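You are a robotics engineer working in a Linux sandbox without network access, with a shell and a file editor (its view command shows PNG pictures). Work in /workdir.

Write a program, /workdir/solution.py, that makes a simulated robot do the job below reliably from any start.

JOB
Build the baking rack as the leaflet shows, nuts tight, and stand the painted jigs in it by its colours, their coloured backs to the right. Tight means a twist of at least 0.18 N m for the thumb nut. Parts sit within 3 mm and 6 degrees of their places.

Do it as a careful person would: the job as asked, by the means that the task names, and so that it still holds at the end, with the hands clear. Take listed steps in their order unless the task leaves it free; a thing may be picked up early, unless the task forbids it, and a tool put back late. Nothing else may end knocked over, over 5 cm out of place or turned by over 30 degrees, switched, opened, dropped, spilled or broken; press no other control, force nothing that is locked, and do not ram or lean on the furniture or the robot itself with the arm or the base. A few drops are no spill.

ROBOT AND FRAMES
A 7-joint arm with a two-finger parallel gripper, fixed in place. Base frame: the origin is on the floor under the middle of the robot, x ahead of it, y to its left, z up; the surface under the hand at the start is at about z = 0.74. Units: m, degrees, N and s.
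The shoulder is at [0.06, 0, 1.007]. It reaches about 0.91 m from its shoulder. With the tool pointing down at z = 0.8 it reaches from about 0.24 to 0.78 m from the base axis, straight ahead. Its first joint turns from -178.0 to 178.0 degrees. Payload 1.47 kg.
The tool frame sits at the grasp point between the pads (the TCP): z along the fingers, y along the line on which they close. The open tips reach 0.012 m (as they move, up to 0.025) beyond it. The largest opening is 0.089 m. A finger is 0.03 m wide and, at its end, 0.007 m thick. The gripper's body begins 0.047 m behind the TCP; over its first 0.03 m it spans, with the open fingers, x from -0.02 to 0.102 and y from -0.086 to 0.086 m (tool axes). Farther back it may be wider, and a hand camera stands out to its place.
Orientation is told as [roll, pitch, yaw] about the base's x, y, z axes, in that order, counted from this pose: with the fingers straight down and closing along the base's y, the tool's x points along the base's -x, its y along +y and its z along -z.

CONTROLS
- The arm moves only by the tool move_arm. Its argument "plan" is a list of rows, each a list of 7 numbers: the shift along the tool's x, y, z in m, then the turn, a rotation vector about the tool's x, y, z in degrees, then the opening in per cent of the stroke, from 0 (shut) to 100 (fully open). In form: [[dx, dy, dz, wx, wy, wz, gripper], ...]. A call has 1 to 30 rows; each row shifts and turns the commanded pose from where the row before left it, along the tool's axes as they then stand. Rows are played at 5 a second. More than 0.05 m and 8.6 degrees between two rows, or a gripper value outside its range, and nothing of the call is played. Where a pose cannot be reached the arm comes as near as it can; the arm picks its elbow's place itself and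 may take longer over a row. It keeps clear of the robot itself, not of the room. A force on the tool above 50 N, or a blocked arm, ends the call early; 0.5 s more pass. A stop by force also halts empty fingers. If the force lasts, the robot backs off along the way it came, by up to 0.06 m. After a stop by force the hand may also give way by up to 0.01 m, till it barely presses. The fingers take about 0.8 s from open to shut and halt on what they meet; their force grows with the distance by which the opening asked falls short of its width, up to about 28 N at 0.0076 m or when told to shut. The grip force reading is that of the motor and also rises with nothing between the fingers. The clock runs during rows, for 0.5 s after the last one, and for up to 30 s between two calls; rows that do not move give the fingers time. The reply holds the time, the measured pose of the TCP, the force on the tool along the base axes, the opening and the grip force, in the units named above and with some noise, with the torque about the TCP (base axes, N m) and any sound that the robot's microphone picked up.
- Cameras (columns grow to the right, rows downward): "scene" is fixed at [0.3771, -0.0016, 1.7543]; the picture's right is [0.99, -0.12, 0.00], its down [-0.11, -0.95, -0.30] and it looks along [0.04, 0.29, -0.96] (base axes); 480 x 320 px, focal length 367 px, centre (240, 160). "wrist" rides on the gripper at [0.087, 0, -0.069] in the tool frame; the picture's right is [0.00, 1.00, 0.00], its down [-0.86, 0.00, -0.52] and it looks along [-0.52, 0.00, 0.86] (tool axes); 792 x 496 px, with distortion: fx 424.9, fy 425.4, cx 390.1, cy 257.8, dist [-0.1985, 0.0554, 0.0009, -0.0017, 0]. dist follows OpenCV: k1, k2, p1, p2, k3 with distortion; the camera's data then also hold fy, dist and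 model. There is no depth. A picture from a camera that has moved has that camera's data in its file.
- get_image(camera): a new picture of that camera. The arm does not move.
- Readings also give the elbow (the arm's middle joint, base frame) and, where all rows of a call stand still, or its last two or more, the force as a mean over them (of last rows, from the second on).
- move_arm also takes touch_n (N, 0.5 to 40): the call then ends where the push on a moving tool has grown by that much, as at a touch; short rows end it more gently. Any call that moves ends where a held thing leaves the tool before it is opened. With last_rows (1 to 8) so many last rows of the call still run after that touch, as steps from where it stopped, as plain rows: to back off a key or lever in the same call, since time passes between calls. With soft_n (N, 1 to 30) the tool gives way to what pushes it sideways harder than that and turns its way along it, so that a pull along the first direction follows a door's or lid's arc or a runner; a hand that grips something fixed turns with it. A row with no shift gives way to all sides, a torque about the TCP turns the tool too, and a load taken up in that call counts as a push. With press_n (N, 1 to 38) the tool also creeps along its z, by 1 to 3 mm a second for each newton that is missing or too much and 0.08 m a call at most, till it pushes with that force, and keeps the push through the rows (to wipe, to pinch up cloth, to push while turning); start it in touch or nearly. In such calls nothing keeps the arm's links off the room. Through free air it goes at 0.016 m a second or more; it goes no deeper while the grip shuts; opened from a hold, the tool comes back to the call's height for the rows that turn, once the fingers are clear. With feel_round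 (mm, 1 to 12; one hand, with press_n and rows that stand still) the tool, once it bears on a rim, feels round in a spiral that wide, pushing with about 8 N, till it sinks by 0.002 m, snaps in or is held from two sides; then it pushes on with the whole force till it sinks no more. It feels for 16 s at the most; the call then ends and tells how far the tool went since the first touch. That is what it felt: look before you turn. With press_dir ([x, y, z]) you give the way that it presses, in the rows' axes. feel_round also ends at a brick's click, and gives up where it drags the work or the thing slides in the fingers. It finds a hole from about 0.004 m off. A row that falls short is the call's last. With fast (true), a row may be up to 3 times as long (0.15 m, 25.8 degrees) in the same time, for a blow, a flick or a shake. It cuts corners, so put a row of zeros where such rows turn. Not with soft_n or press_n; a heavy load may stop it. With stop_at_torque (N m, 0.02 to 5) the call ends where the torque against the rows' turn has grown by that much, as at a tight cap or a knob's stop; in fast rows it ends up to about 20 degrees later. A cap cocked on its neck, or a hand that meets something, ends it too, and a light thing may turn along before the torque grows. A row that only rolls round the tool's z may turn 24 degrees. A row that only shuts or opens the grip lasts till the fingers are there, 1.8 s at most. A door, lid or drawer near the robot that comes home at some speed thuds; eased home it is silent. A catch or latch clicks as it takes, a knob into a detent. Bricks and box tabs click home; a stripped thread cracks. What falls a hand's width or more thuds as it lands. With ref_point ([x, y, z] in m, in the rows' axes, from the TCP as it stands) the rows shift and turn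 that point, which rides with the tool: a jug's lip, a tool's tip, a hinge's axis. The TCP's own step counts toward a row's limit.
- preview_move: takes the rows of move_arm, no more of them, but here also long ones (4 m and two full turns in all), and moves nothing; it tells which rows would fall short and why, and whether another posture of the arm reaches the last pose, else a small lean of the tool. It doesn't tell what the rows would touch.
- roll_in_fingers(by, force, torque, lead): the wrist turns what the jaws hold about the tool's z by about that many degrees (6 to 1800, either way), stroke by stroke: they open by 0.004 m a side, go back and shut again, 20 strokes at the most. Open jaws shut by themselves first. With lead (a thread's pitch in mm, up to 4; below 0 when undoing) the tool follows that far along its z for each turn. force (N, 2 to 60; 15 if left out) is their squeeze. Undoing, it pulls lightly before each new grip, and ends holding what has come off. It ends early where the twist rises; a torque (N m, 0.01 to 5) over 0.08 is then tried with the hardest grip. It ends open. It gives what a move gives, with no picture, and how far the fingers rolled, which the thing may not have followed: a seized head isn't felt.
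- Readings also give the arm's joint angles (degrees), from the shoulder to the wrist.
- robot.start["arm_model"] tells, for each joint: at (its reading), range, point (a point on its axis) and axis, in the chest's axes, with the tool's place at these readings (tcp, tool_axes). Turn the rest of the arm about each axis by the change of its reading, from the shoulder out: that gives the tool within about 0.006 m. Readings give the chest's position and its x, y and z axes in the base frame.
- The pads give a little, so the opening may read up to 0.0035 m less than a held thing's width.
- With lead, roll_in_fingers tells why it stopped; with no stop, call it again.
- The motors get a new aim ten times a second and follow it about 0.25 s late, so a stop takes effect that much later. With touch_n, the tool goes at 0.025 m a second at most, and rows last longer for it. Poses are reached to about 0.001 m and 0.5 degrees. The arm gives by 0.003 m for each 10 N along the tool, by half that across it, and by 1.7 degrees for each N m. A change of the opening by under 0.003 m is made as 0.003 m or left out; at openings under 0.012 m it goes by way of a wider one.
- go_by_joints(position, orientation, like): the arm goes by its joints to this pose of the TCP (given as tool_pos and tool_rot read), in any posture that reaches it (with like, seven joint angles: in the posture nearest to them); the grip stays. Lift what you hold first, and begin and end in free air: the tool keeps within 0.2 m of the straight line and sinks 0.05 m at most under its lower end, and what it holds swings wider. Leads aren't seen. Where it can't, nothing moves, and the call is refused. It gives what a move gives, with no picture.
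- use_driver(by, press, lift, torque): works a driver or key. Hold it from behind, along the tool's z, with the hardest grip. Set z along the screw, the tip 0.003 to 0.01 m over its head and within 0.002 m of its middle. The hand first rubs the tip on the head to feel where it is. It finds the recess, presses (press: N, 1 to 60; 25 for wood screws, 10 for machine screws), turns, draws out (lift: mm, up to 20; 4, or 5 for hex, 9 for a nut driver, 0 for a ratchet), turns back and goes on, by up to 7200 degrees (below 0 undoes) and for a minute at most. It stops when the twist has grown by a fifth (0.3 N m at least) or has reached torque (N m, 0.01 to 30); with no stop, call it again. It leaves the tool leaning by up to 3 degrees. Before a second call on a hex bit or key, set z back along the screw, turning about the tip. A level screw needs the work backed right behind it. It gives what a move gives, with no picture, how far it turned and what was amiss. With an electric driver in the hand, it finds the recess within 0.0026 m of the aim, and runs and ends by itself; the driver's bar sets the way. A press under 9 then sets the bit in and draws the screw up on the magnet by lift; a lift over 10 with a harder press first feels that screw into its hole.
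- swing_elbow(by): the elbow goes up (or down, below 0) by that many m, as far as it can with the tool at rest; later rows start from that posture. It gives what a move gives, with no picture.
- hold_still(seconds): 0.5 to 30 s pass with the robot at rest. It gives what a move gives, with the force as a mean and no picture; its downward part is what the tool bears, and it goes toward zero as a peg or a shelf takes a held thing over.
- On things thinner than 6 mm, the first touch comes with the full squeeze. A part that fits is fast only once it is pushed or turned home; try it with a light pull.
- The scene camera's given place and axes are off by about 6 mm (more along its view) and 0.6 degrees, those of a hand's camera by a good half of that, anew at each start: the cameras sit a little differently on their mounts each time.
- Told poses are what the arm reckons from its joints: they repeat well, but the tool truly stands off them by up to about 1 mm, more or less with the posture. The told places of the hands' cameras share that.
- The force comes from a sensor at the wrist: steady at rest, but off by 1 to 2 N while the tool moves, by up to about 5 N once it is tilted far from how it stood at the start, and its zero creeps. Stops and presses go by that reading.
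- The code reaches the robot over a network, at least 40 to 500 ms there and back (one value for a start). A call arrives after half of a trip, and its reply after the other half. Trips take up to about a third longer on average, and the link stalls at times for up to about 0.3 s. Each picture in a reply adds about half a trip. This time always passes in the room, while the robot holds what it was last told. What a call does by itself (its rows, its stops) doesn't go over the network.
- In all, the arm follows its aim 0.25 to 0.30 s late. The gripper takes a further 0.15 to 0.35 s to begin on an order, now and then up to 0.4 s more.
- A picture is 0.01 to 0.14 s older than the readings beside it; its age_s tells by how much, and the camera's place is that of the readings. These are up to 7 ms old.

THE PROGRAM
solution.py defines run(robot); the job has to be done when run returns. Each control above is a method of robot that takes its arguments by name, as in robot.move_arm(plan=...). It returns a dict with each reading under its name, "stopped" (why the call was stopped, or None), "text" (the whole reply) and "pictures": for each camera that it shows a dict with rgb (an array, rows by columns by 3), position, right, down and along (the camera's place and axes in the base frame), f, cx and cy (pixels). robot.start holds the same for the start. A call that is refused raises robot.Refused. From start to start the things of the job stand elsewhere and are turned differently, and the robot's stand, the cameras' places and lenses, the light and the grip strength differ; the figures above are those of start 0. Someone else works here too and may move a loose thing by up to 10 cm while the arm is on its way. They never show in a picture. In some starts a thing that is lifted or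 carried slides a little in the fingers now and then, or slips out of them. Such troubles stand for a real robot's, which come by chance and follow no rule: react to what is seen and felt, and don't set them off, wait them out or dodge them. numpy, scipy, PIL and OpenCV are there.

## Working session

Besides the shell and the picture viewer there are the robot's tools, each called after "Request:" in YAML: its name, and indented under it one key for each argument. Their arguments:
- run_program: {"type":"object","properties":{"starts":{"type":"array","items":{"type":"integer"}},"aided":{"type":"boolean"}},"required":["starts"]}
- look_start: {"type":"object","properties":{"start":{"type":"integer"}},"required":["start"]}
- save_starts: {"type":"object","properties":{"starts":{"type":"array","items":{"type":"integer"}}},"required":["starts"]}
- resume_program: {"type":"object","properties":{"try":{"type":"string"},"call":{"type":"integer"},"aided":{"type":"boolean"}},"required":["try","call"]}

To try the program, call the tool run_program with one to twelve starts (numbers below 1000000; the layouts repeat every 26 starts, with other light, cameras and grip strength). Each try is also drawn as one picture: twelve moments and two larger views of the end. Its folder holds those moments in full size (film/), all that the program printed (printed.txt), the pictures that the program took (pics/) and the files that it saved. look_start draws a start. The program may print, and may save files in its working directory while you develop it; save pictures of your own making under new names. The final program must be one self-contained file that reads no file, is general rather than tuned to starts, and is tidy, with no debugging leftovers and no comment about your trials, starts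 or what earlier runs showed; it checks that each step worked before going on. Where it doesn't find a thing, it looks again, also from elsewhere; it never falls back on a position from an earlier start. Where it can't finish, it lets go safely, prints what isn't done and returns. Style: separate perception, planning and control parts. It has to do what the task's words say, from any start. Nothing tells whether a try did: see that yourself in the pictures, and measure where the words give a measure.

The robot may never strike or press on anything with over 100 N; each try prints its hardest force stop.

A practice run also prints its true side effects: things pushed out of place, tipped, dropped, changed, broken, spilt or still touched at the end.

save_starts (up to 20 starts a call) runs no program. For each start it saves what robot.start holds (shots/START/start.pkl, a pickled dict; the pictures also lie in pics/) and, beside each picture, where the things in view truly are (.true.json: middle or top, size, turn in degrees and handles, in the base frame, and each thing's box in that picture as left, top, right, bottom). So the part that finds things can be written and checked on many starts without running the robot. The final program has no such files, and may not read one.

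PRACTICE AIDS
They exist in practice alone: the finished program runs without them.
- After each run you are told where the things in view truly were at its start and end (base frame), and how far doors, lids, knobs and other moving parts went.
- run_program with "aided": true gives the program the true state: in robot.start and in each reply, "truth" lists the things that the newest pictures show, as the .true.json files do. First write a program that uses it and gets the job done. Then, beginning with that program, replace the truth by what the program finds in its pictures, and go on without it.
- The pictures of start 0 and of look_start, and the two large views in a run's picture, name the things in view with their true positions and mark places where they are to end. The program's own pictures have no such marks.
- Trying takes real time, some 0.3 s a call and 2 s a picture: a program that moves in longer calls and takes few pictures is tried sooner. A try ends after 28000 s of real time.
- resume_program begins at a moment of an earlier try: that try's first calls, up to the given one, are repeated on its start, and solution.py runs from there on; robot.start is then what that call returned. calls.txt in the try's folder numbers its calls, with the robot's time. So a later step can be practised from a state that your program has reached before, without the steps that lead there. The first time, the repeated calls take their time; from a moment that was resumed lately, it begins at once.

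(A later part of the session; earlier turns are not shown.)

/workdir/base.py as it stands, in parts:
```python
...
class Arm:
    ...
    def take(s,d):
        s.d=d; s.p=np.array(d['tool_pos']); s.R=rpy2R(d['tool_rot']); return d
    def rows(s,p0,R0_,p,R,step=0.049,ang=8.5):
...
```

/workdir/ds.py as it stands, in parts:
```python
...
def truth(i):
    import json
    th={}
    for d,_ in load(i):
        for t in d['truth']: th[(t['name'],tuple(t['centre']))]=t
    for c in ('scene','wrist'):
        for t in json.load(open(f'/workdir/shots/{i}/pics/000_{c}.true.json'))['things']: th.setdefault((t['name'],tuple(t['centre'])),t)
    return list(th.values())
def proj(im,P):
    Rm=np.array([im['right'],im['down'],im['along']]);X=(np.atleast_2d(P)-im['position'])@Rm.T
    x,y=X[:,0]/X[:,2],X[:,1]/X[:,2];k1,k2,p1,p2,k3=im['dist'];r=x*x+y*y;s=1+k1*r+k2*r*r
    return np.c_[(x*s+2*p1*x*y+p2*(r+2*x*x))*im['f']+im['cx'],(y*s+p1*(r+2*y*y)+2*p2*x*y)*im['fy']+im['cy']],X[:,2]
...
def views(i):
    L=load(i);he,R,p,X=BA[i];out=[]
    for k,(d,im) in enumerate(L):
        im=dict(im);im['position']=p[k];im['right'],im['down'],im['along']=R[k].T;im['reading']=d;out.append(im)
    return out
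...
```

View /workdir/v/a.png

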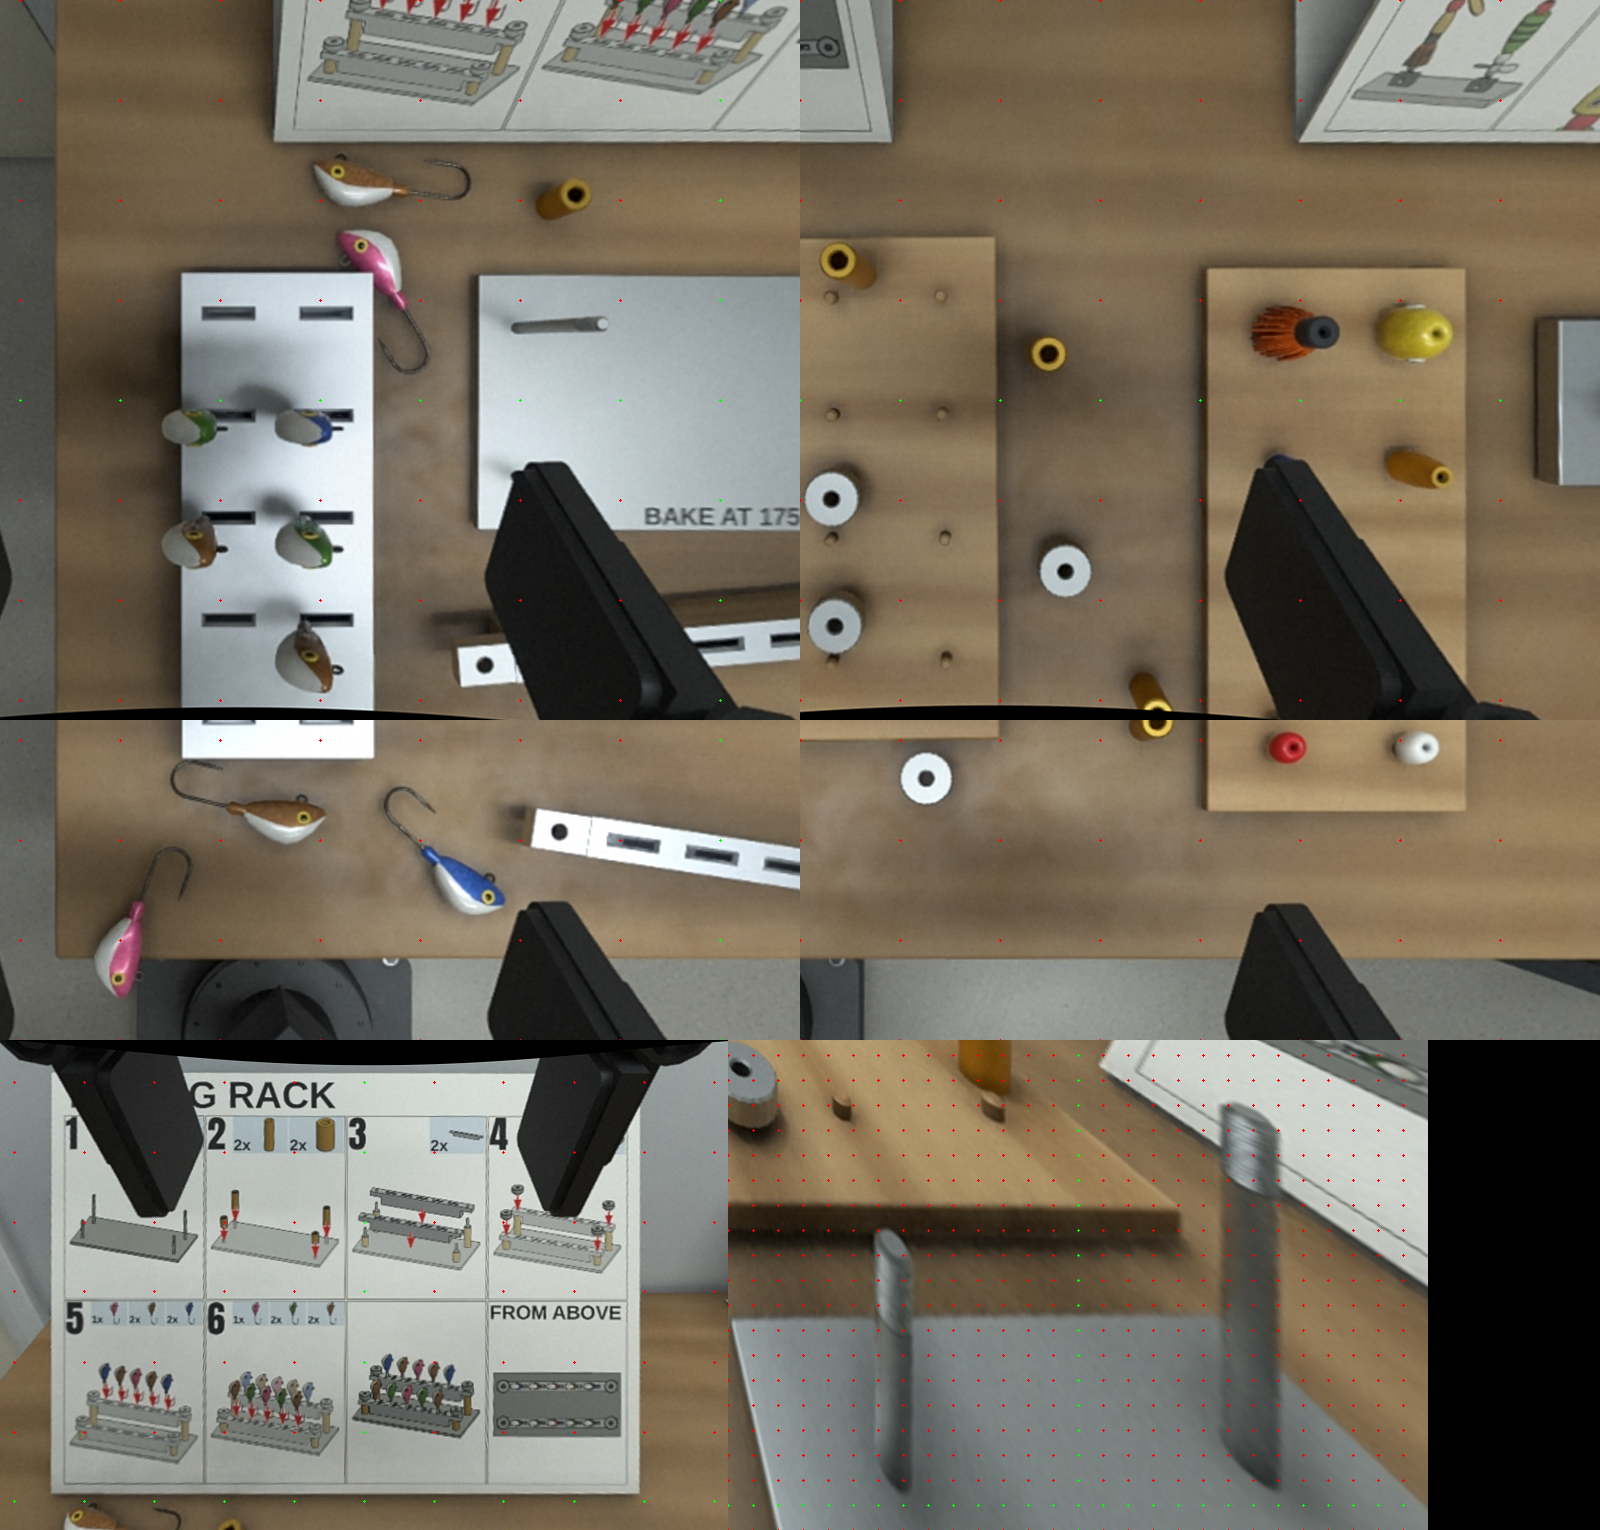

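```bash
cd /workdir; mkdir -p src
cat > src/10_geometry.py <<'E'
# ======================================================================================
# Geometry
# ======================================================================================

MM = 1e-3
X, Y, Z = np.eye(3)
TOOL_DOWN = np.diag([-1.0, 1.0, -1.0])      # the tool's axes at roll = pitch = yaw = 0


def unit(v):
    v = np.asarray(v, float)
    return v / np.maximum(np.linalg.norm(v, axis=-1, keepdims=True), 1e-12)


def rot(axis, degrees):
    return cv2.Rodrigues(unit(axis) * np.radians(degrees))[0]


def rotvec(R):
    return Rotation.from_matrix(R).as_rotvec()


def pose(R=None, p=(0, 0, 0)):
    T = np.eye(4)
    if R is not None:
        T[:3, :3] = R
    T[:3, 3] = p
    return T


def flat_pose(x, y, z, yaw):
    return pose(rot(Z, yaw), (x, y, z))


def inverse(T):
    return pose(T[:3, :3].T, -T[:3, :3].T @ T[:3, 3])


def apply(T, points):
    return np.asarray(points) @ T[:3, :3].T + T[:3, 3]


def shifted(T, offset):
    return pose(T[:3, :3], T[:3, 3] + offset)


def twist(step):
    """The small motion (shift, rotation vector) as a pose."""
    return pose(cv2.Rodrigues(np.array(step[3:6], float))[0], step[:3])


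def axes_from(z, x):
    """The rotation whose z axis is z and whose x axis is as near to x as can be."""
    z = unit(z)
    y = unit(np.cross(z, x))
    return np.column_stack([np.cross(y, z), y, z])


def angle_between(a, b):
    return np.degrees(np.arccos(np.clip(unit(a) @ unit(b), -1, 1)))


def heading(v):
    return np.degrees(np.arctan2(v[1], v[0]))


def direction(degrees):
    return np.array([np.cos(np.radians(degrees)), np.sin(np.radians(degrees)), 0.0])


def distance(a, b):
    return float(np.linalg.norm(np.asarray(a) - b))


def turn_between(A, B):
    return np.degrees(np.linalg.norm(rotvec(A[:3, :3].T @ B[:3, :3])))


def blend(A, B, share):
    turn = Rotation.from_rotvec(share * rotvec(A[:3, :3].T @ B[:3, :3])).as_matrix()
    return pose(A[:3, :3] @ turn, A[:3, 3] + share * (B[:3, 3] - A[:3, 3]))
E
cat > eng.py <<'E'
import numpy as np,cv2,pickle,glob
from scipy.spatial.transform import Rotation
exec(open('/workdir/src/10_geometry.py').read())
(REST,TABLE,BOARD,LEAFLET,PLATE,HOLDER,BAR,FLANK,HOLE,STUD,BRASS,BRASS_END,KNURL,NUT_TOP,BELLY,EYE,WIRE,BLUE,BRONZE,PINK,GREEN,FINGER)=range(22)
BACK=BLUE
def circle(r,z,n=24,c=(0,0)):
    a=np.arange(n)*2*np.pi/n;return np.c_[c[0]+r*np.cos(a),c[1]+r*np.sin(a),np.full(n,z)]
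def rect(hx,hy,z,c=(0,0)):
    return np.array([[c[0]+sx*hx,c[1]+sy*hy,z] for sx,sy in((1,-1),(1,1),(-1,1),(-1,-1))],float)
class Mesh:
    def __init__(s): s.F=[];s.L=[];s.E=[];s.wires=[]
    def loft(s,rings,labels,host=None):
        """rings run from bottom to top, anticlockwise"""
        r=np.array(rings,float)*MM;n,m=r.shape[:2]
        lab=np.broadcast_to(np.array(labels).reshape(n-1,-1),(n-1,m))
        q=np.stack([r[:-1],np.roll(r[:-1],-1,1),np.roll(r[1:],-1,1),r[1:]],2)
        nor=unit(np.cross(q[:,:,2]-q[:,:,0],q[:,:,3]-q[:,:,1]));cen=q.mean(2)
        s.F+=list(q.reshape(-1,4,3));s.L+=list(lab.ravel())
        for i in range(n-1):
            for j in range(m):
                s.E.append((r[i,j],r[i+1,j],nor[i,j],nor[i,j-1],lab[i,j],lab[i,j-1],cen[i,j],cen[i,j-1]))
                if i: s.E.append((r[i,j],r[i,(j+1)%m],nor[i,j],nor[i-1,j],lab[i,j],lab[i-1,j],cen[i,j],cen[i-1,j]))
                elif host is not None: s.E.append((r[i,j],r[i,(j+1)%m],nor[i,j],nor[i,j],lab[i,j],host,cen[i,j],cen[i,j]))
        return s
    def box(s,hx,hy,z0,z1,side,top,c=(0,0)):
        return s.loft([rect(0,0,z0,c),rect(hx,hy,z0,c),rect(hx,hy,z1,c),rect(0,0,z1,c)],[side,side,top])
    def lathe(s,prof,labels,c=(0,0),n=24,host=None):
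        return s.loft([circle(r,z,n,c) for r,z in prof],labels,host)
    def slot(s,c,z,host,hx=12,hy=3):
        return s.loft([rect(hx,hy,z+.03,c),rect(0,0,z+.03,c)],[HOLE],host)
    def done(s,step,cnt=None):
        E=[np.array(x) for x in zip(*s.E)];ln=np.linalg.norm(E[1]-E[0],axis=1)
        s.cnt=np.where(ln>1e-6,np.ceil(ln/(step*MM)),0).astype(int) if cnt is None else cnt
        i=np.repeat(np.arange(len(ln)),s.cnt);f=np.concatenate([(np.arange(k)+.5)/k for k in s.cnt if k])
        s.P=E[0][i]+(E[1]-E[0])[i]*f[:,None];s.T=unit(E[1]-E[0])[i];s.N=np.stack([E[2][i],E[3][i]],1);s.lab=np.stack([E[4][i],E[5][i]],1)
        d=np.stack([E[6][i],E[7][i]],1)-s.P[:,None];s.D=unit(d-s.T[:,None]*(d*s.T[:,None]).sum(2,keepdims=True))
        if s.wires:
            W=[np.array(w)*MM for w in s.wires];s.WP=np.vstack([(w[1:]+w[:-1])/2 for w in W]);s.WT=unit(np.vstack([w[1:]-w[:-1] for w in W]))
        else: s.WP=s.WT=np.zeros((0,3))
        return s
    def contour(s,eye):
        v=unit(eye-s.P);dt=(s.N*v[:,None]).sum(2);fr=dt>0
        sil=fr[:,0]!=fr[:,1];bnd=fr.all(1)&(s.lab[:,0]!=s.lab[:,1])&(dt.min(1)>0.12)
        i=np.where(sil|bnd)[0];k=np.where(fr[i,0],0,1)
        return i,s.lab[i,k],np.where(sil[i],-1,s.lab[i,1-k]),s.D[i,k]
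def stand(p=(125,62.5,6,106,35,-37,78,52,3)):
    m=Mesh().box(p[0],p[1],0,p[2],FLANK,PLATE)
    for x in(-p[3],p[3]):
        for y,h in((p[4],p[6]),(p[5],p[7])): m.lathe([(p[8],p[2]),(p[8],h-1),(p[8]-1,h),(0,h)],[STUD]*3,(x,y),12)
    return m
def bar(p=(118,9,28,92.5,18,106,3.75,36,12,3)):
    m=Mesh().box(p[0],p[1],p[4],p[2],FLANK,BAR);m.loft([rect(0,0,0),rect(p[3],p[1],0),rect(p[3],p[1],p[4])],[FLANK]*2)
    for x in(-p[5],p[5]): m.lathe([(p[6],p[2]+.03),(0,p[2]+.03)],[HOLE],(x,0),16,BAR)
    for k in range(-2,3): m.slot((k*p[7],0),p[2],BAR,p[8],p[9])
    return m
def holder(p=(43,109,30,22,46,12,3)):
    m=Mesh().box(p[0],p[1],0,p[2],FLANK,HOLDER)
    for x in(-p[3],p[3]):
        for k in range(-2,3): m.slot((x,k*p[4]),p[2],HOLDER,p[5],p[6])
    return m
def spacer(p=(7.5,24,4)):
    r,h,b=p;h/=2
    return Mesh().lathe([(0,-h),(b,-h),(r,-h),(r,h),(b,h),(0,h)],[HOLE,BRASS_END,BRASS,BRASS_END,HOLE])
def nut(p=(13,12.2,3.6,-2.5,6.5,.8,7.5)):
    R,r,b,zh,rc,ch,h=p
    return Mesh().lathe([(0,-h),(b,-h),(rc,-h),(rc,zh),(r,zh),(R,zh+ch),(R,h-ch),(r,h),(b,h),(0,h)],[HOLE,KNURL,KNURL,KNURL,KNURL,KNURL,KNURL,NUT_TOP,HOLE])
def board(p=(53.5,114,12)): return Mesh().box(p[0],p[1],0,p[2],BOARD,BOARD)
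def leaflet(p=(210,300)):
    m=Mesh();T=rot(X,60);r=[rect(p[0],p[1]/2,0,(0,p[1]/2+6)),rect(0,0,0,(0,p[1]/2+6))]
    return m.loft([x@T.T for x in r],[LEAFLET],-1)
JZ=np.array([0.5,5,10,16,22,27,31,35,38.3])
JP=np.r_[[-1.8,.8,3,5,6.5,7,7,6.6,5.2],[-7.8,-10.5,-13,-15,-15.5,-14.3,-11.2,-6.5,-1.5],[2.8,3.8,4.7,5.4,5.7,5.6,5.1,4,2.2],[-4.8,-5,-5.2,-5.4,-5.4,-4.6,-3,-.5,1.8],[39.7,3.2, -4.8,2.7,3,-8.8, 3.6,-30.5,8.4,-15.5, 8.3,26.3,2.1, 1.2,29.3,3.5,5.8]]
def jig(p=JP):
    back,belly,th,cb=p[:36].reshape(4,9);zn,xn,nx,r0,r1,ze,hx,hz,hr,hp,ex,ez,er,yx,yz,yr,yy=p[36:]
    n=20;rings=[];a0=np.arange(n)*2*np.pi/n-np.pi/2
    def ring(c,a,t,z,b=np.pi/2):
        an=np.r_[np.linspace(-b,b,n//2+1)[:-1],np.linspace(b,2*np.pi-b,n//2+1)[:-1]];return np.c_[c+a*np.cos(an),t*np.sin(an),np.full(n,z)]
    for r,z in((0,ze),(r1-.8,ze),(r1,ze+1.5),(r0,ze+6),(r0,0)): rings.append(ring(nx,r,r,z))
    for z,bk,bl,t,c in zip(JZ,back,belly,th,cb):
        mid,a=(bk+bl)/2,(bk-bl)/2;rings.append(ring(mid,a,t,z,np.arccos(np.clip((c-mid)/a,-.9,.9))))
    rings.append(ring(xn,0,0,zn))
    lab=np.full((len(rings)-1,n),BACK);lab[5:,n//2:]=BELLY
    m=Mesh().loft(rings,lab)
    for sg in(1,-1):
        R=rot(X,-90*sg);m.loft([circle(r,yy,12)@R.T+[yx,0,yz] for r in(yr,0)],[EYE],BACK)
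    a=np.radians(np.linspace(180,360,10))
    m.wires.append(np.vstack([np.linspace([nx,0,ze],[hx-hr,0,hz],8)[:-1],np.c_[hx+hr*np.cos(a),0*a,hz+hr*np.sin(a)],np.linspace([hx+hr,0,hz],[hx+hr,0,hp],6)[1:]]))
    a=np.radians(np.linspace(-110,110,6));m.wires.append(np.c_[ex+er*np.cos(a),0*a,ez+er*np.sin(a)])
    return m
class Cam:
    def __init__(s,im):
        s.im=im;s.rgb=im['rgb'];s.R=np.array([im['right'],im['down'],im['along']]).T;s.p=np.array(im['position']);s._f=None
        if 'reading' in im:
            d=im['reading'];s.tool=pose(Rotation.from_euler('xyz',d['tool_rot'],degrees=True).as_matrix()@TOOL_DOWN,d['tool_pos']);s.width=d['width']
    def project(s,P):
        Xc=(P-s.p)@s.R;z=np.maximum(Xc[...,2],1e-3);x,y=Xc[...,0]/z,Xc[...,1]/z;k1,k2,p1,p2,_=s.im['dist'];r=x*x+y*y;q=1+k1*r+k2*r*r
        return np.stack([(x*q+2*p1*x*y+p2*(r+2*x*x))*s.im['f']+s.im['cx']-.5,(y*q+p1*(r+2*y*y)+2*p2*x*y)*s.im['fy']+s.im['cy']-.5],-1)
    @property
    def f(s):
        if s._f is None:
            a=np.log(cv2.GaussianBlur(s.rgb.astype('f4'),(0,0),.6)+25);l=a.mean(2,keepdims=True);s._f=l+(a-l)*2.5
            d=(cv2.GaussianBlur(s.rgb,(0,0),1.5).max(2)<52).astype('u1');d[:300]=0;d=cv2.morphologyEx(d,cv2.MORPH_OPEN,np.ones((13,13)))
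            n,lb=cv2.connectedComponents(d);s.dark=np.isin(lb,[k for k in set(lb[-1]) if k]);s.hand=cv2.dilate(s.dark.astype('u1'),np.ones((9,9)))>0
        return s._f
def edges(cam,m,T,rng,skip=(),nohand=True):
    eye=apply(inverse(T),cam.p);i,li,lo,D=m.contour(eye);k=~np.isin(li,skip)|((lo>=0)&~np.isin(lo,skip));i=i[k]
    P=apply(T,np.vstack([m.P[i],m.WP]));Tn=np.vstack([m.T[i],m.WT])@T[:3,:3].T;idx=np.r_[i,len(m.P)+np.arange(len(m.WP))]
    uv=cam.project(P);t=unit(cam.project(P+Tn*1e-4)-uv);n=np.c_[-t[:,1],t[:,0]];f=cam.f
    ok=(uv[:,0]>5)&(uv[:,0]<786)&(uv[:,1]>5)&(uv[:,1]<490)&((P-cam.p)@cam.R[:,2]>.03)
    if nohand: ok[ok]=~cam.hand[uv[ok,1].astype(int),uv[ok,0].astype(int)]
    if ok.sum()<5: return None
    idx,uv,n,t=idx[ok],uv[ok],n[ok],t[ok];s=np.arange(-rng-2,rng+2.01,.5);pr=0
    for o in(-1,0,1):
        q=(uv[:,None]+n[:,None]*s[:,None]+t[:,None]*o).astype('f4');pr=pr+cv2.remap(f,q[...,0],q[...,1],cv2.INTER_LINEAR,borderMode=cv2.BORDER_REPLICATE)/3
    g=np.linalg.norm(pr[:,5:-3]-pr[:,3:-5],axis=2);l=pr.mean(2);w=idx>=len(m.P)
    g[w]=np.maximum(0,np.minimum(l[w,:-8],l[w,8:])-l[w,4:-4])*1.5
    s=s[4:-4];gs=np.minimum(g,.25+.2*g)*np.exp(-.5*(s/(rng*.8))**2);pk=np.zeros_like(g,bool);pk[:,1:-1]=(g[:,1:-1]>=g[:,2:])&(g[:,1:-1]>g[:,:-2])
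    j=np.clip((gs*pk).argmax(1),1,len(s)-2);a=np.arange(len(j));y0,y1,y2=g[a,j-1],g[a,j],g[a,j+1]
    off=s[j]+.5*np.clip(.5*(y0-y2)/np.minimum(y0-2*y1+y2,-1e-6),-.5,.5)
    return idx,uv+n*off[:,None],n,np.clip((y1-.03)/.1,0,1)*pk[a,j],off
def allP(m): return np.vstack([m.P,m.WP])
def fit(cams,m,T,ranges=(8,6,4,3,2,2),prior=(5e-3,5e-3,5e-3,.2,.2,.2),skip=(),T0=None):
    T0=T if T0 is None else T0;PP=allP(m);sc=0
    for rng in ranges:
        H=np.zeros((6,6));g=np.zeros(6);good=tot=0
        for c in cams:
            e=edges(c,m,T,rng,skip)
            if e is None: continue
            idx,tg,n,w,off=e;P=apply(T,PP[idx]);uv=c.project(P)
            G=np.stack([((c.project(P+d*1e-4)-uv)*n).sum(1)*1e4 for d in np.eye(3)],1);J=np.c_[G,np.cross(P-T[:3,3],G)]
            good+=(w*(abs(off)<1)).sum();tot+=len(w);w=w/(1+(off/(rng/3))**2)**2*.1
            H+=J.T@(J*w[:,None]);g+=J.T@(w*off)
        pw=1/np.array(prior)**2;d0=np.r_[T[:3,3]-T0[:3,3],rotvec(T[:3,:3]@T0[:3,:3].T)]
        d=np.linalg.solve(H+np.diag(pw),g-pw*d0);T=pose(cv2.Rodrigues(d[3:])[0]@T[:3,:3],T[:3,3]+d[:3]);sc=good/max(tot,1)
    return T,sc
def fitshape(mk,p,inst,step,sig=1.,ranges=(5,4,3,2,2,2),prior=(5e-3,5e-3,5e-3,.2,.2,.2),skip=(),nohand=True):
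    """inst: list of [cams,T]"""
    p=np.array(p,float);p0=p.copy();k=len(p);I0=[T for _,T in inst]
    for rng in ranges:
        m=mk(p).done(step);PP=allP(m);dP=np.stack([(allP(mk(p+.01*e).done(step,m.cnt))-PP)/.01 for e in np.eye(k)],2)
        N=k+6*len(inst);H=np.zeros((N,N));g=np.zeros(N);res=[]
        for a,(cams,T) in enumerate(inst):
            ix=np.r_[np.arange(k),k+6*a+np.arange(6)]
            for c in cams:
                e=edges(c,m,T,rng,skip,nohand)
                if e is None: continue
                idx,tg,n,w,off=e;P=apply(T,PP[idx]);uv=c.project(P);res+=list(off[w>.5])
                G=np.stack([((c.project(P+d*1e-4)-uv)*n).sum(1)*1e4 for d in np.eye(3)],1)
                J=np.c_[np.einsum('ni,nik->nk',G@T[:3,:3],dP[idx]),G,np.cross(P-T[:3,3],G)];w=w/(1+(off/(rng/3))**2)**2*.1
                H[np.ix_(ix,ix)]+=J.T@(J*w[:,None]);g[ix]+=J.T@(w*off)
        pw=np.r_[np.ones(k)/np.array(sig)**2,np.tile(1/np.array(prior)**2,len(inst))]
        d0=np.concatenate([p-p0]+[np.r_[T[:3,3]-T0[:3,3],rotvec(T[:3,:3]@T0[:3,:3].T)] for (_,T),T0 in zip(inst,I0)])
        d=np.linalg.solve(H+np.diag(pw),g-pw*d0);p+=d[:k]
        for a,x in enumerate(inst):
            e=d[k+6*a:k+6*a+6];T=x[1];x[1]=pose(cv2.Rodrigues(e[3:])[0]@T[:3,:3],T[:3,3]+e[:3])
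    print('median |res|',np.median(np.abs(res)).round(2),'p',p.round(2).tolist());return p
def draw(cam,m,T,img,s=1,o=(0,0),col=(0,255,0)):
    i=m.contour(apply(inverse(T),cam.p))[0]
    for q in cam.project(apply(T,np.vstack([m.P[i],m.WP]))):
        q=(q+.5-o)*s-.5
        if abs(q).max()<5000: cv2.circle(img,(int(q[0]*8),int(q[1]*8)),6,col,-1,cv2.LINE_AA,3)
def crop(cam,m,T,size=200,half=None):
    c=cam.project(T[:3,3]);half=half or int(np.abs(cam.project(apply(T,allP(m)))-c).max()*1.2+4);o=np.round(c).astype(int)-half;s=size/(2*half)
    a=cv2.warpAffine(cam.rgb[:,:,::-1],np.array([[s,0,(.5-o[0])*s-.5],[0,s,(.5-o[1])*s-.5]]),(size,size),flags=cv2.INTER_CUBIC);draw(cam,m,T,a,s,o);return a
_c={}
def cams(i):
    import ds
    if i not in _c:
        if len(_c)>5:_c.pop(next(iter(_c)))
        _c[i]=[Cam(v) for v in ds.views(i)]
    return _c[i]
def sees(cs,p,margin=25):
    out=[]
    for c in cs:
        u=c.project(np.array(p));c.f
        if margin<u[0]<792-margin and margin<u[1]<496-margin and (p-c.p)@c.R[:,2]>.05 and not c.hand[int(u[1]),int(u[0])]: out.append(c)
    return sorted(out,key=lambda c:np.linalg.norm(c.p-p))
E
cat > shape1.py <<'E'
from eng import *
import ds
S=[100,4,18,21]
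def inst(name,z=None,f=lambda t:True):
    return [[cams(i),flat_pose(*t['centre'][:2],z or t['centre'][2],t['yaw'])] for i in S for t in ds.truth(i%100) if t['name']==name and f(t)]
pr=(5e-3,5e-3,2e-4,.002,.002,.1)
I=inst('baking stand',.74);print('stand');fitshape(stand,(125,62.5,6,106,35,-37,78,52,3),I,4,prior=pr,skip=(FLANK,),ranges=(8,6,5,4,3,2,2,2))
print([(T[:3,3]*1e3).round(1).tolist() for _,T in I])
I=inst('slotted bar',.74);print('bar');fitshape(bar,(118,9,28,92.5,18,106,3.75,36,12,3),I,3,prior=pr,skip=(FLANK,))
for n,h in(('short spacer',24),('long spacer',50)):
    I=inst(n);print(n);fitshape(spacer,(7.5,h,4),I,2,prior=pr)
I=inst('thumb nut');print('nut');fitshape(nut,(13,12.2,3.6,-2.5,6.5,.8,7.5),I,2,prior=(5e-3,5e-3,5e-4,.002,.002,.1))
I=[]
for i in S:
    st=[t for t in ds.truth(i%100) if t['name']=='baking stand'][0];js=[t for t in ds.truth(i%100) if t['name'].startswith('green') and t['tilt']==7]
    R=rot(Z,js[0]['yaw']);j=min(js,key=lambda t:(R.T@t['centre'])[1]);I.append([cams(i),pose(R,np.r_[j['centre'][:2],.74]+R@[.009-.022,0,0])])
print('holder');fitshape(holder,(43,109,30,22,46,12,3),I,4,prior=pr,skip=(FLANK,),sig=2,ranges=(8,6,5,4,3,2,2,2))
print([(T[:3,3]*1e3).round(1).tolist() for _,T in I])
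E
python3 shape1.py
```

```text
stand
median |res| 0.42 p [124.72, 62.14, 7.84, 106.04, 36.11, -35.77, 78.34, 52.49, 2.76]
[[521.5, 268.3, 740.2], [597.1, 258.0, 740.0], [519.8, -115.2, 740.1], [484.8, 321.3, 739.9]]
bar
median |res| 0.44 p [117.9, 9.3, 28.41, 92.5, 18.0, 105.94, 3.39, 35.99, 11.84, 2.61]
short spacer
median |res| 0.47 p [7.13, 22.98, 3.19]
long spacer
median |res| 0.44 p [7.05, 49.05, 3.02]
nut
median |res| 0.41 p [12.19, 12.46, 2.79, -1.85, 7.02, 0.85, 7.49]
holder
median |res| 0.42 p [43.23, 110.25, 30.83, 21.94, 45.96, 11.92, 2.65]
[[328.5, 391.3, 740.1], [398.8, 321.0, 740.0], [459.8, 94.7, 740.1], [294.0, 427.3, 739.7]]
```

```bash
cd /workdir; ls; wc -l *.py src/*.py
```

```text
__pycache__
ba.pkl
ba.py
base.py
ds.py
eng.py
mont.py
pics
runs
shape1.py
shots
solution.py
src
start0
t.py
tab.py
tab2.py
v
   55 ba.py
   68 base.py
   32 ds.py
  177 eng.py
   10 mont.py
   18 shape1.py
   32 solution.py
    6 t.py
   11 tab.py
   17 tab2.py
   81 src/10_geometry.py
  507 total
```

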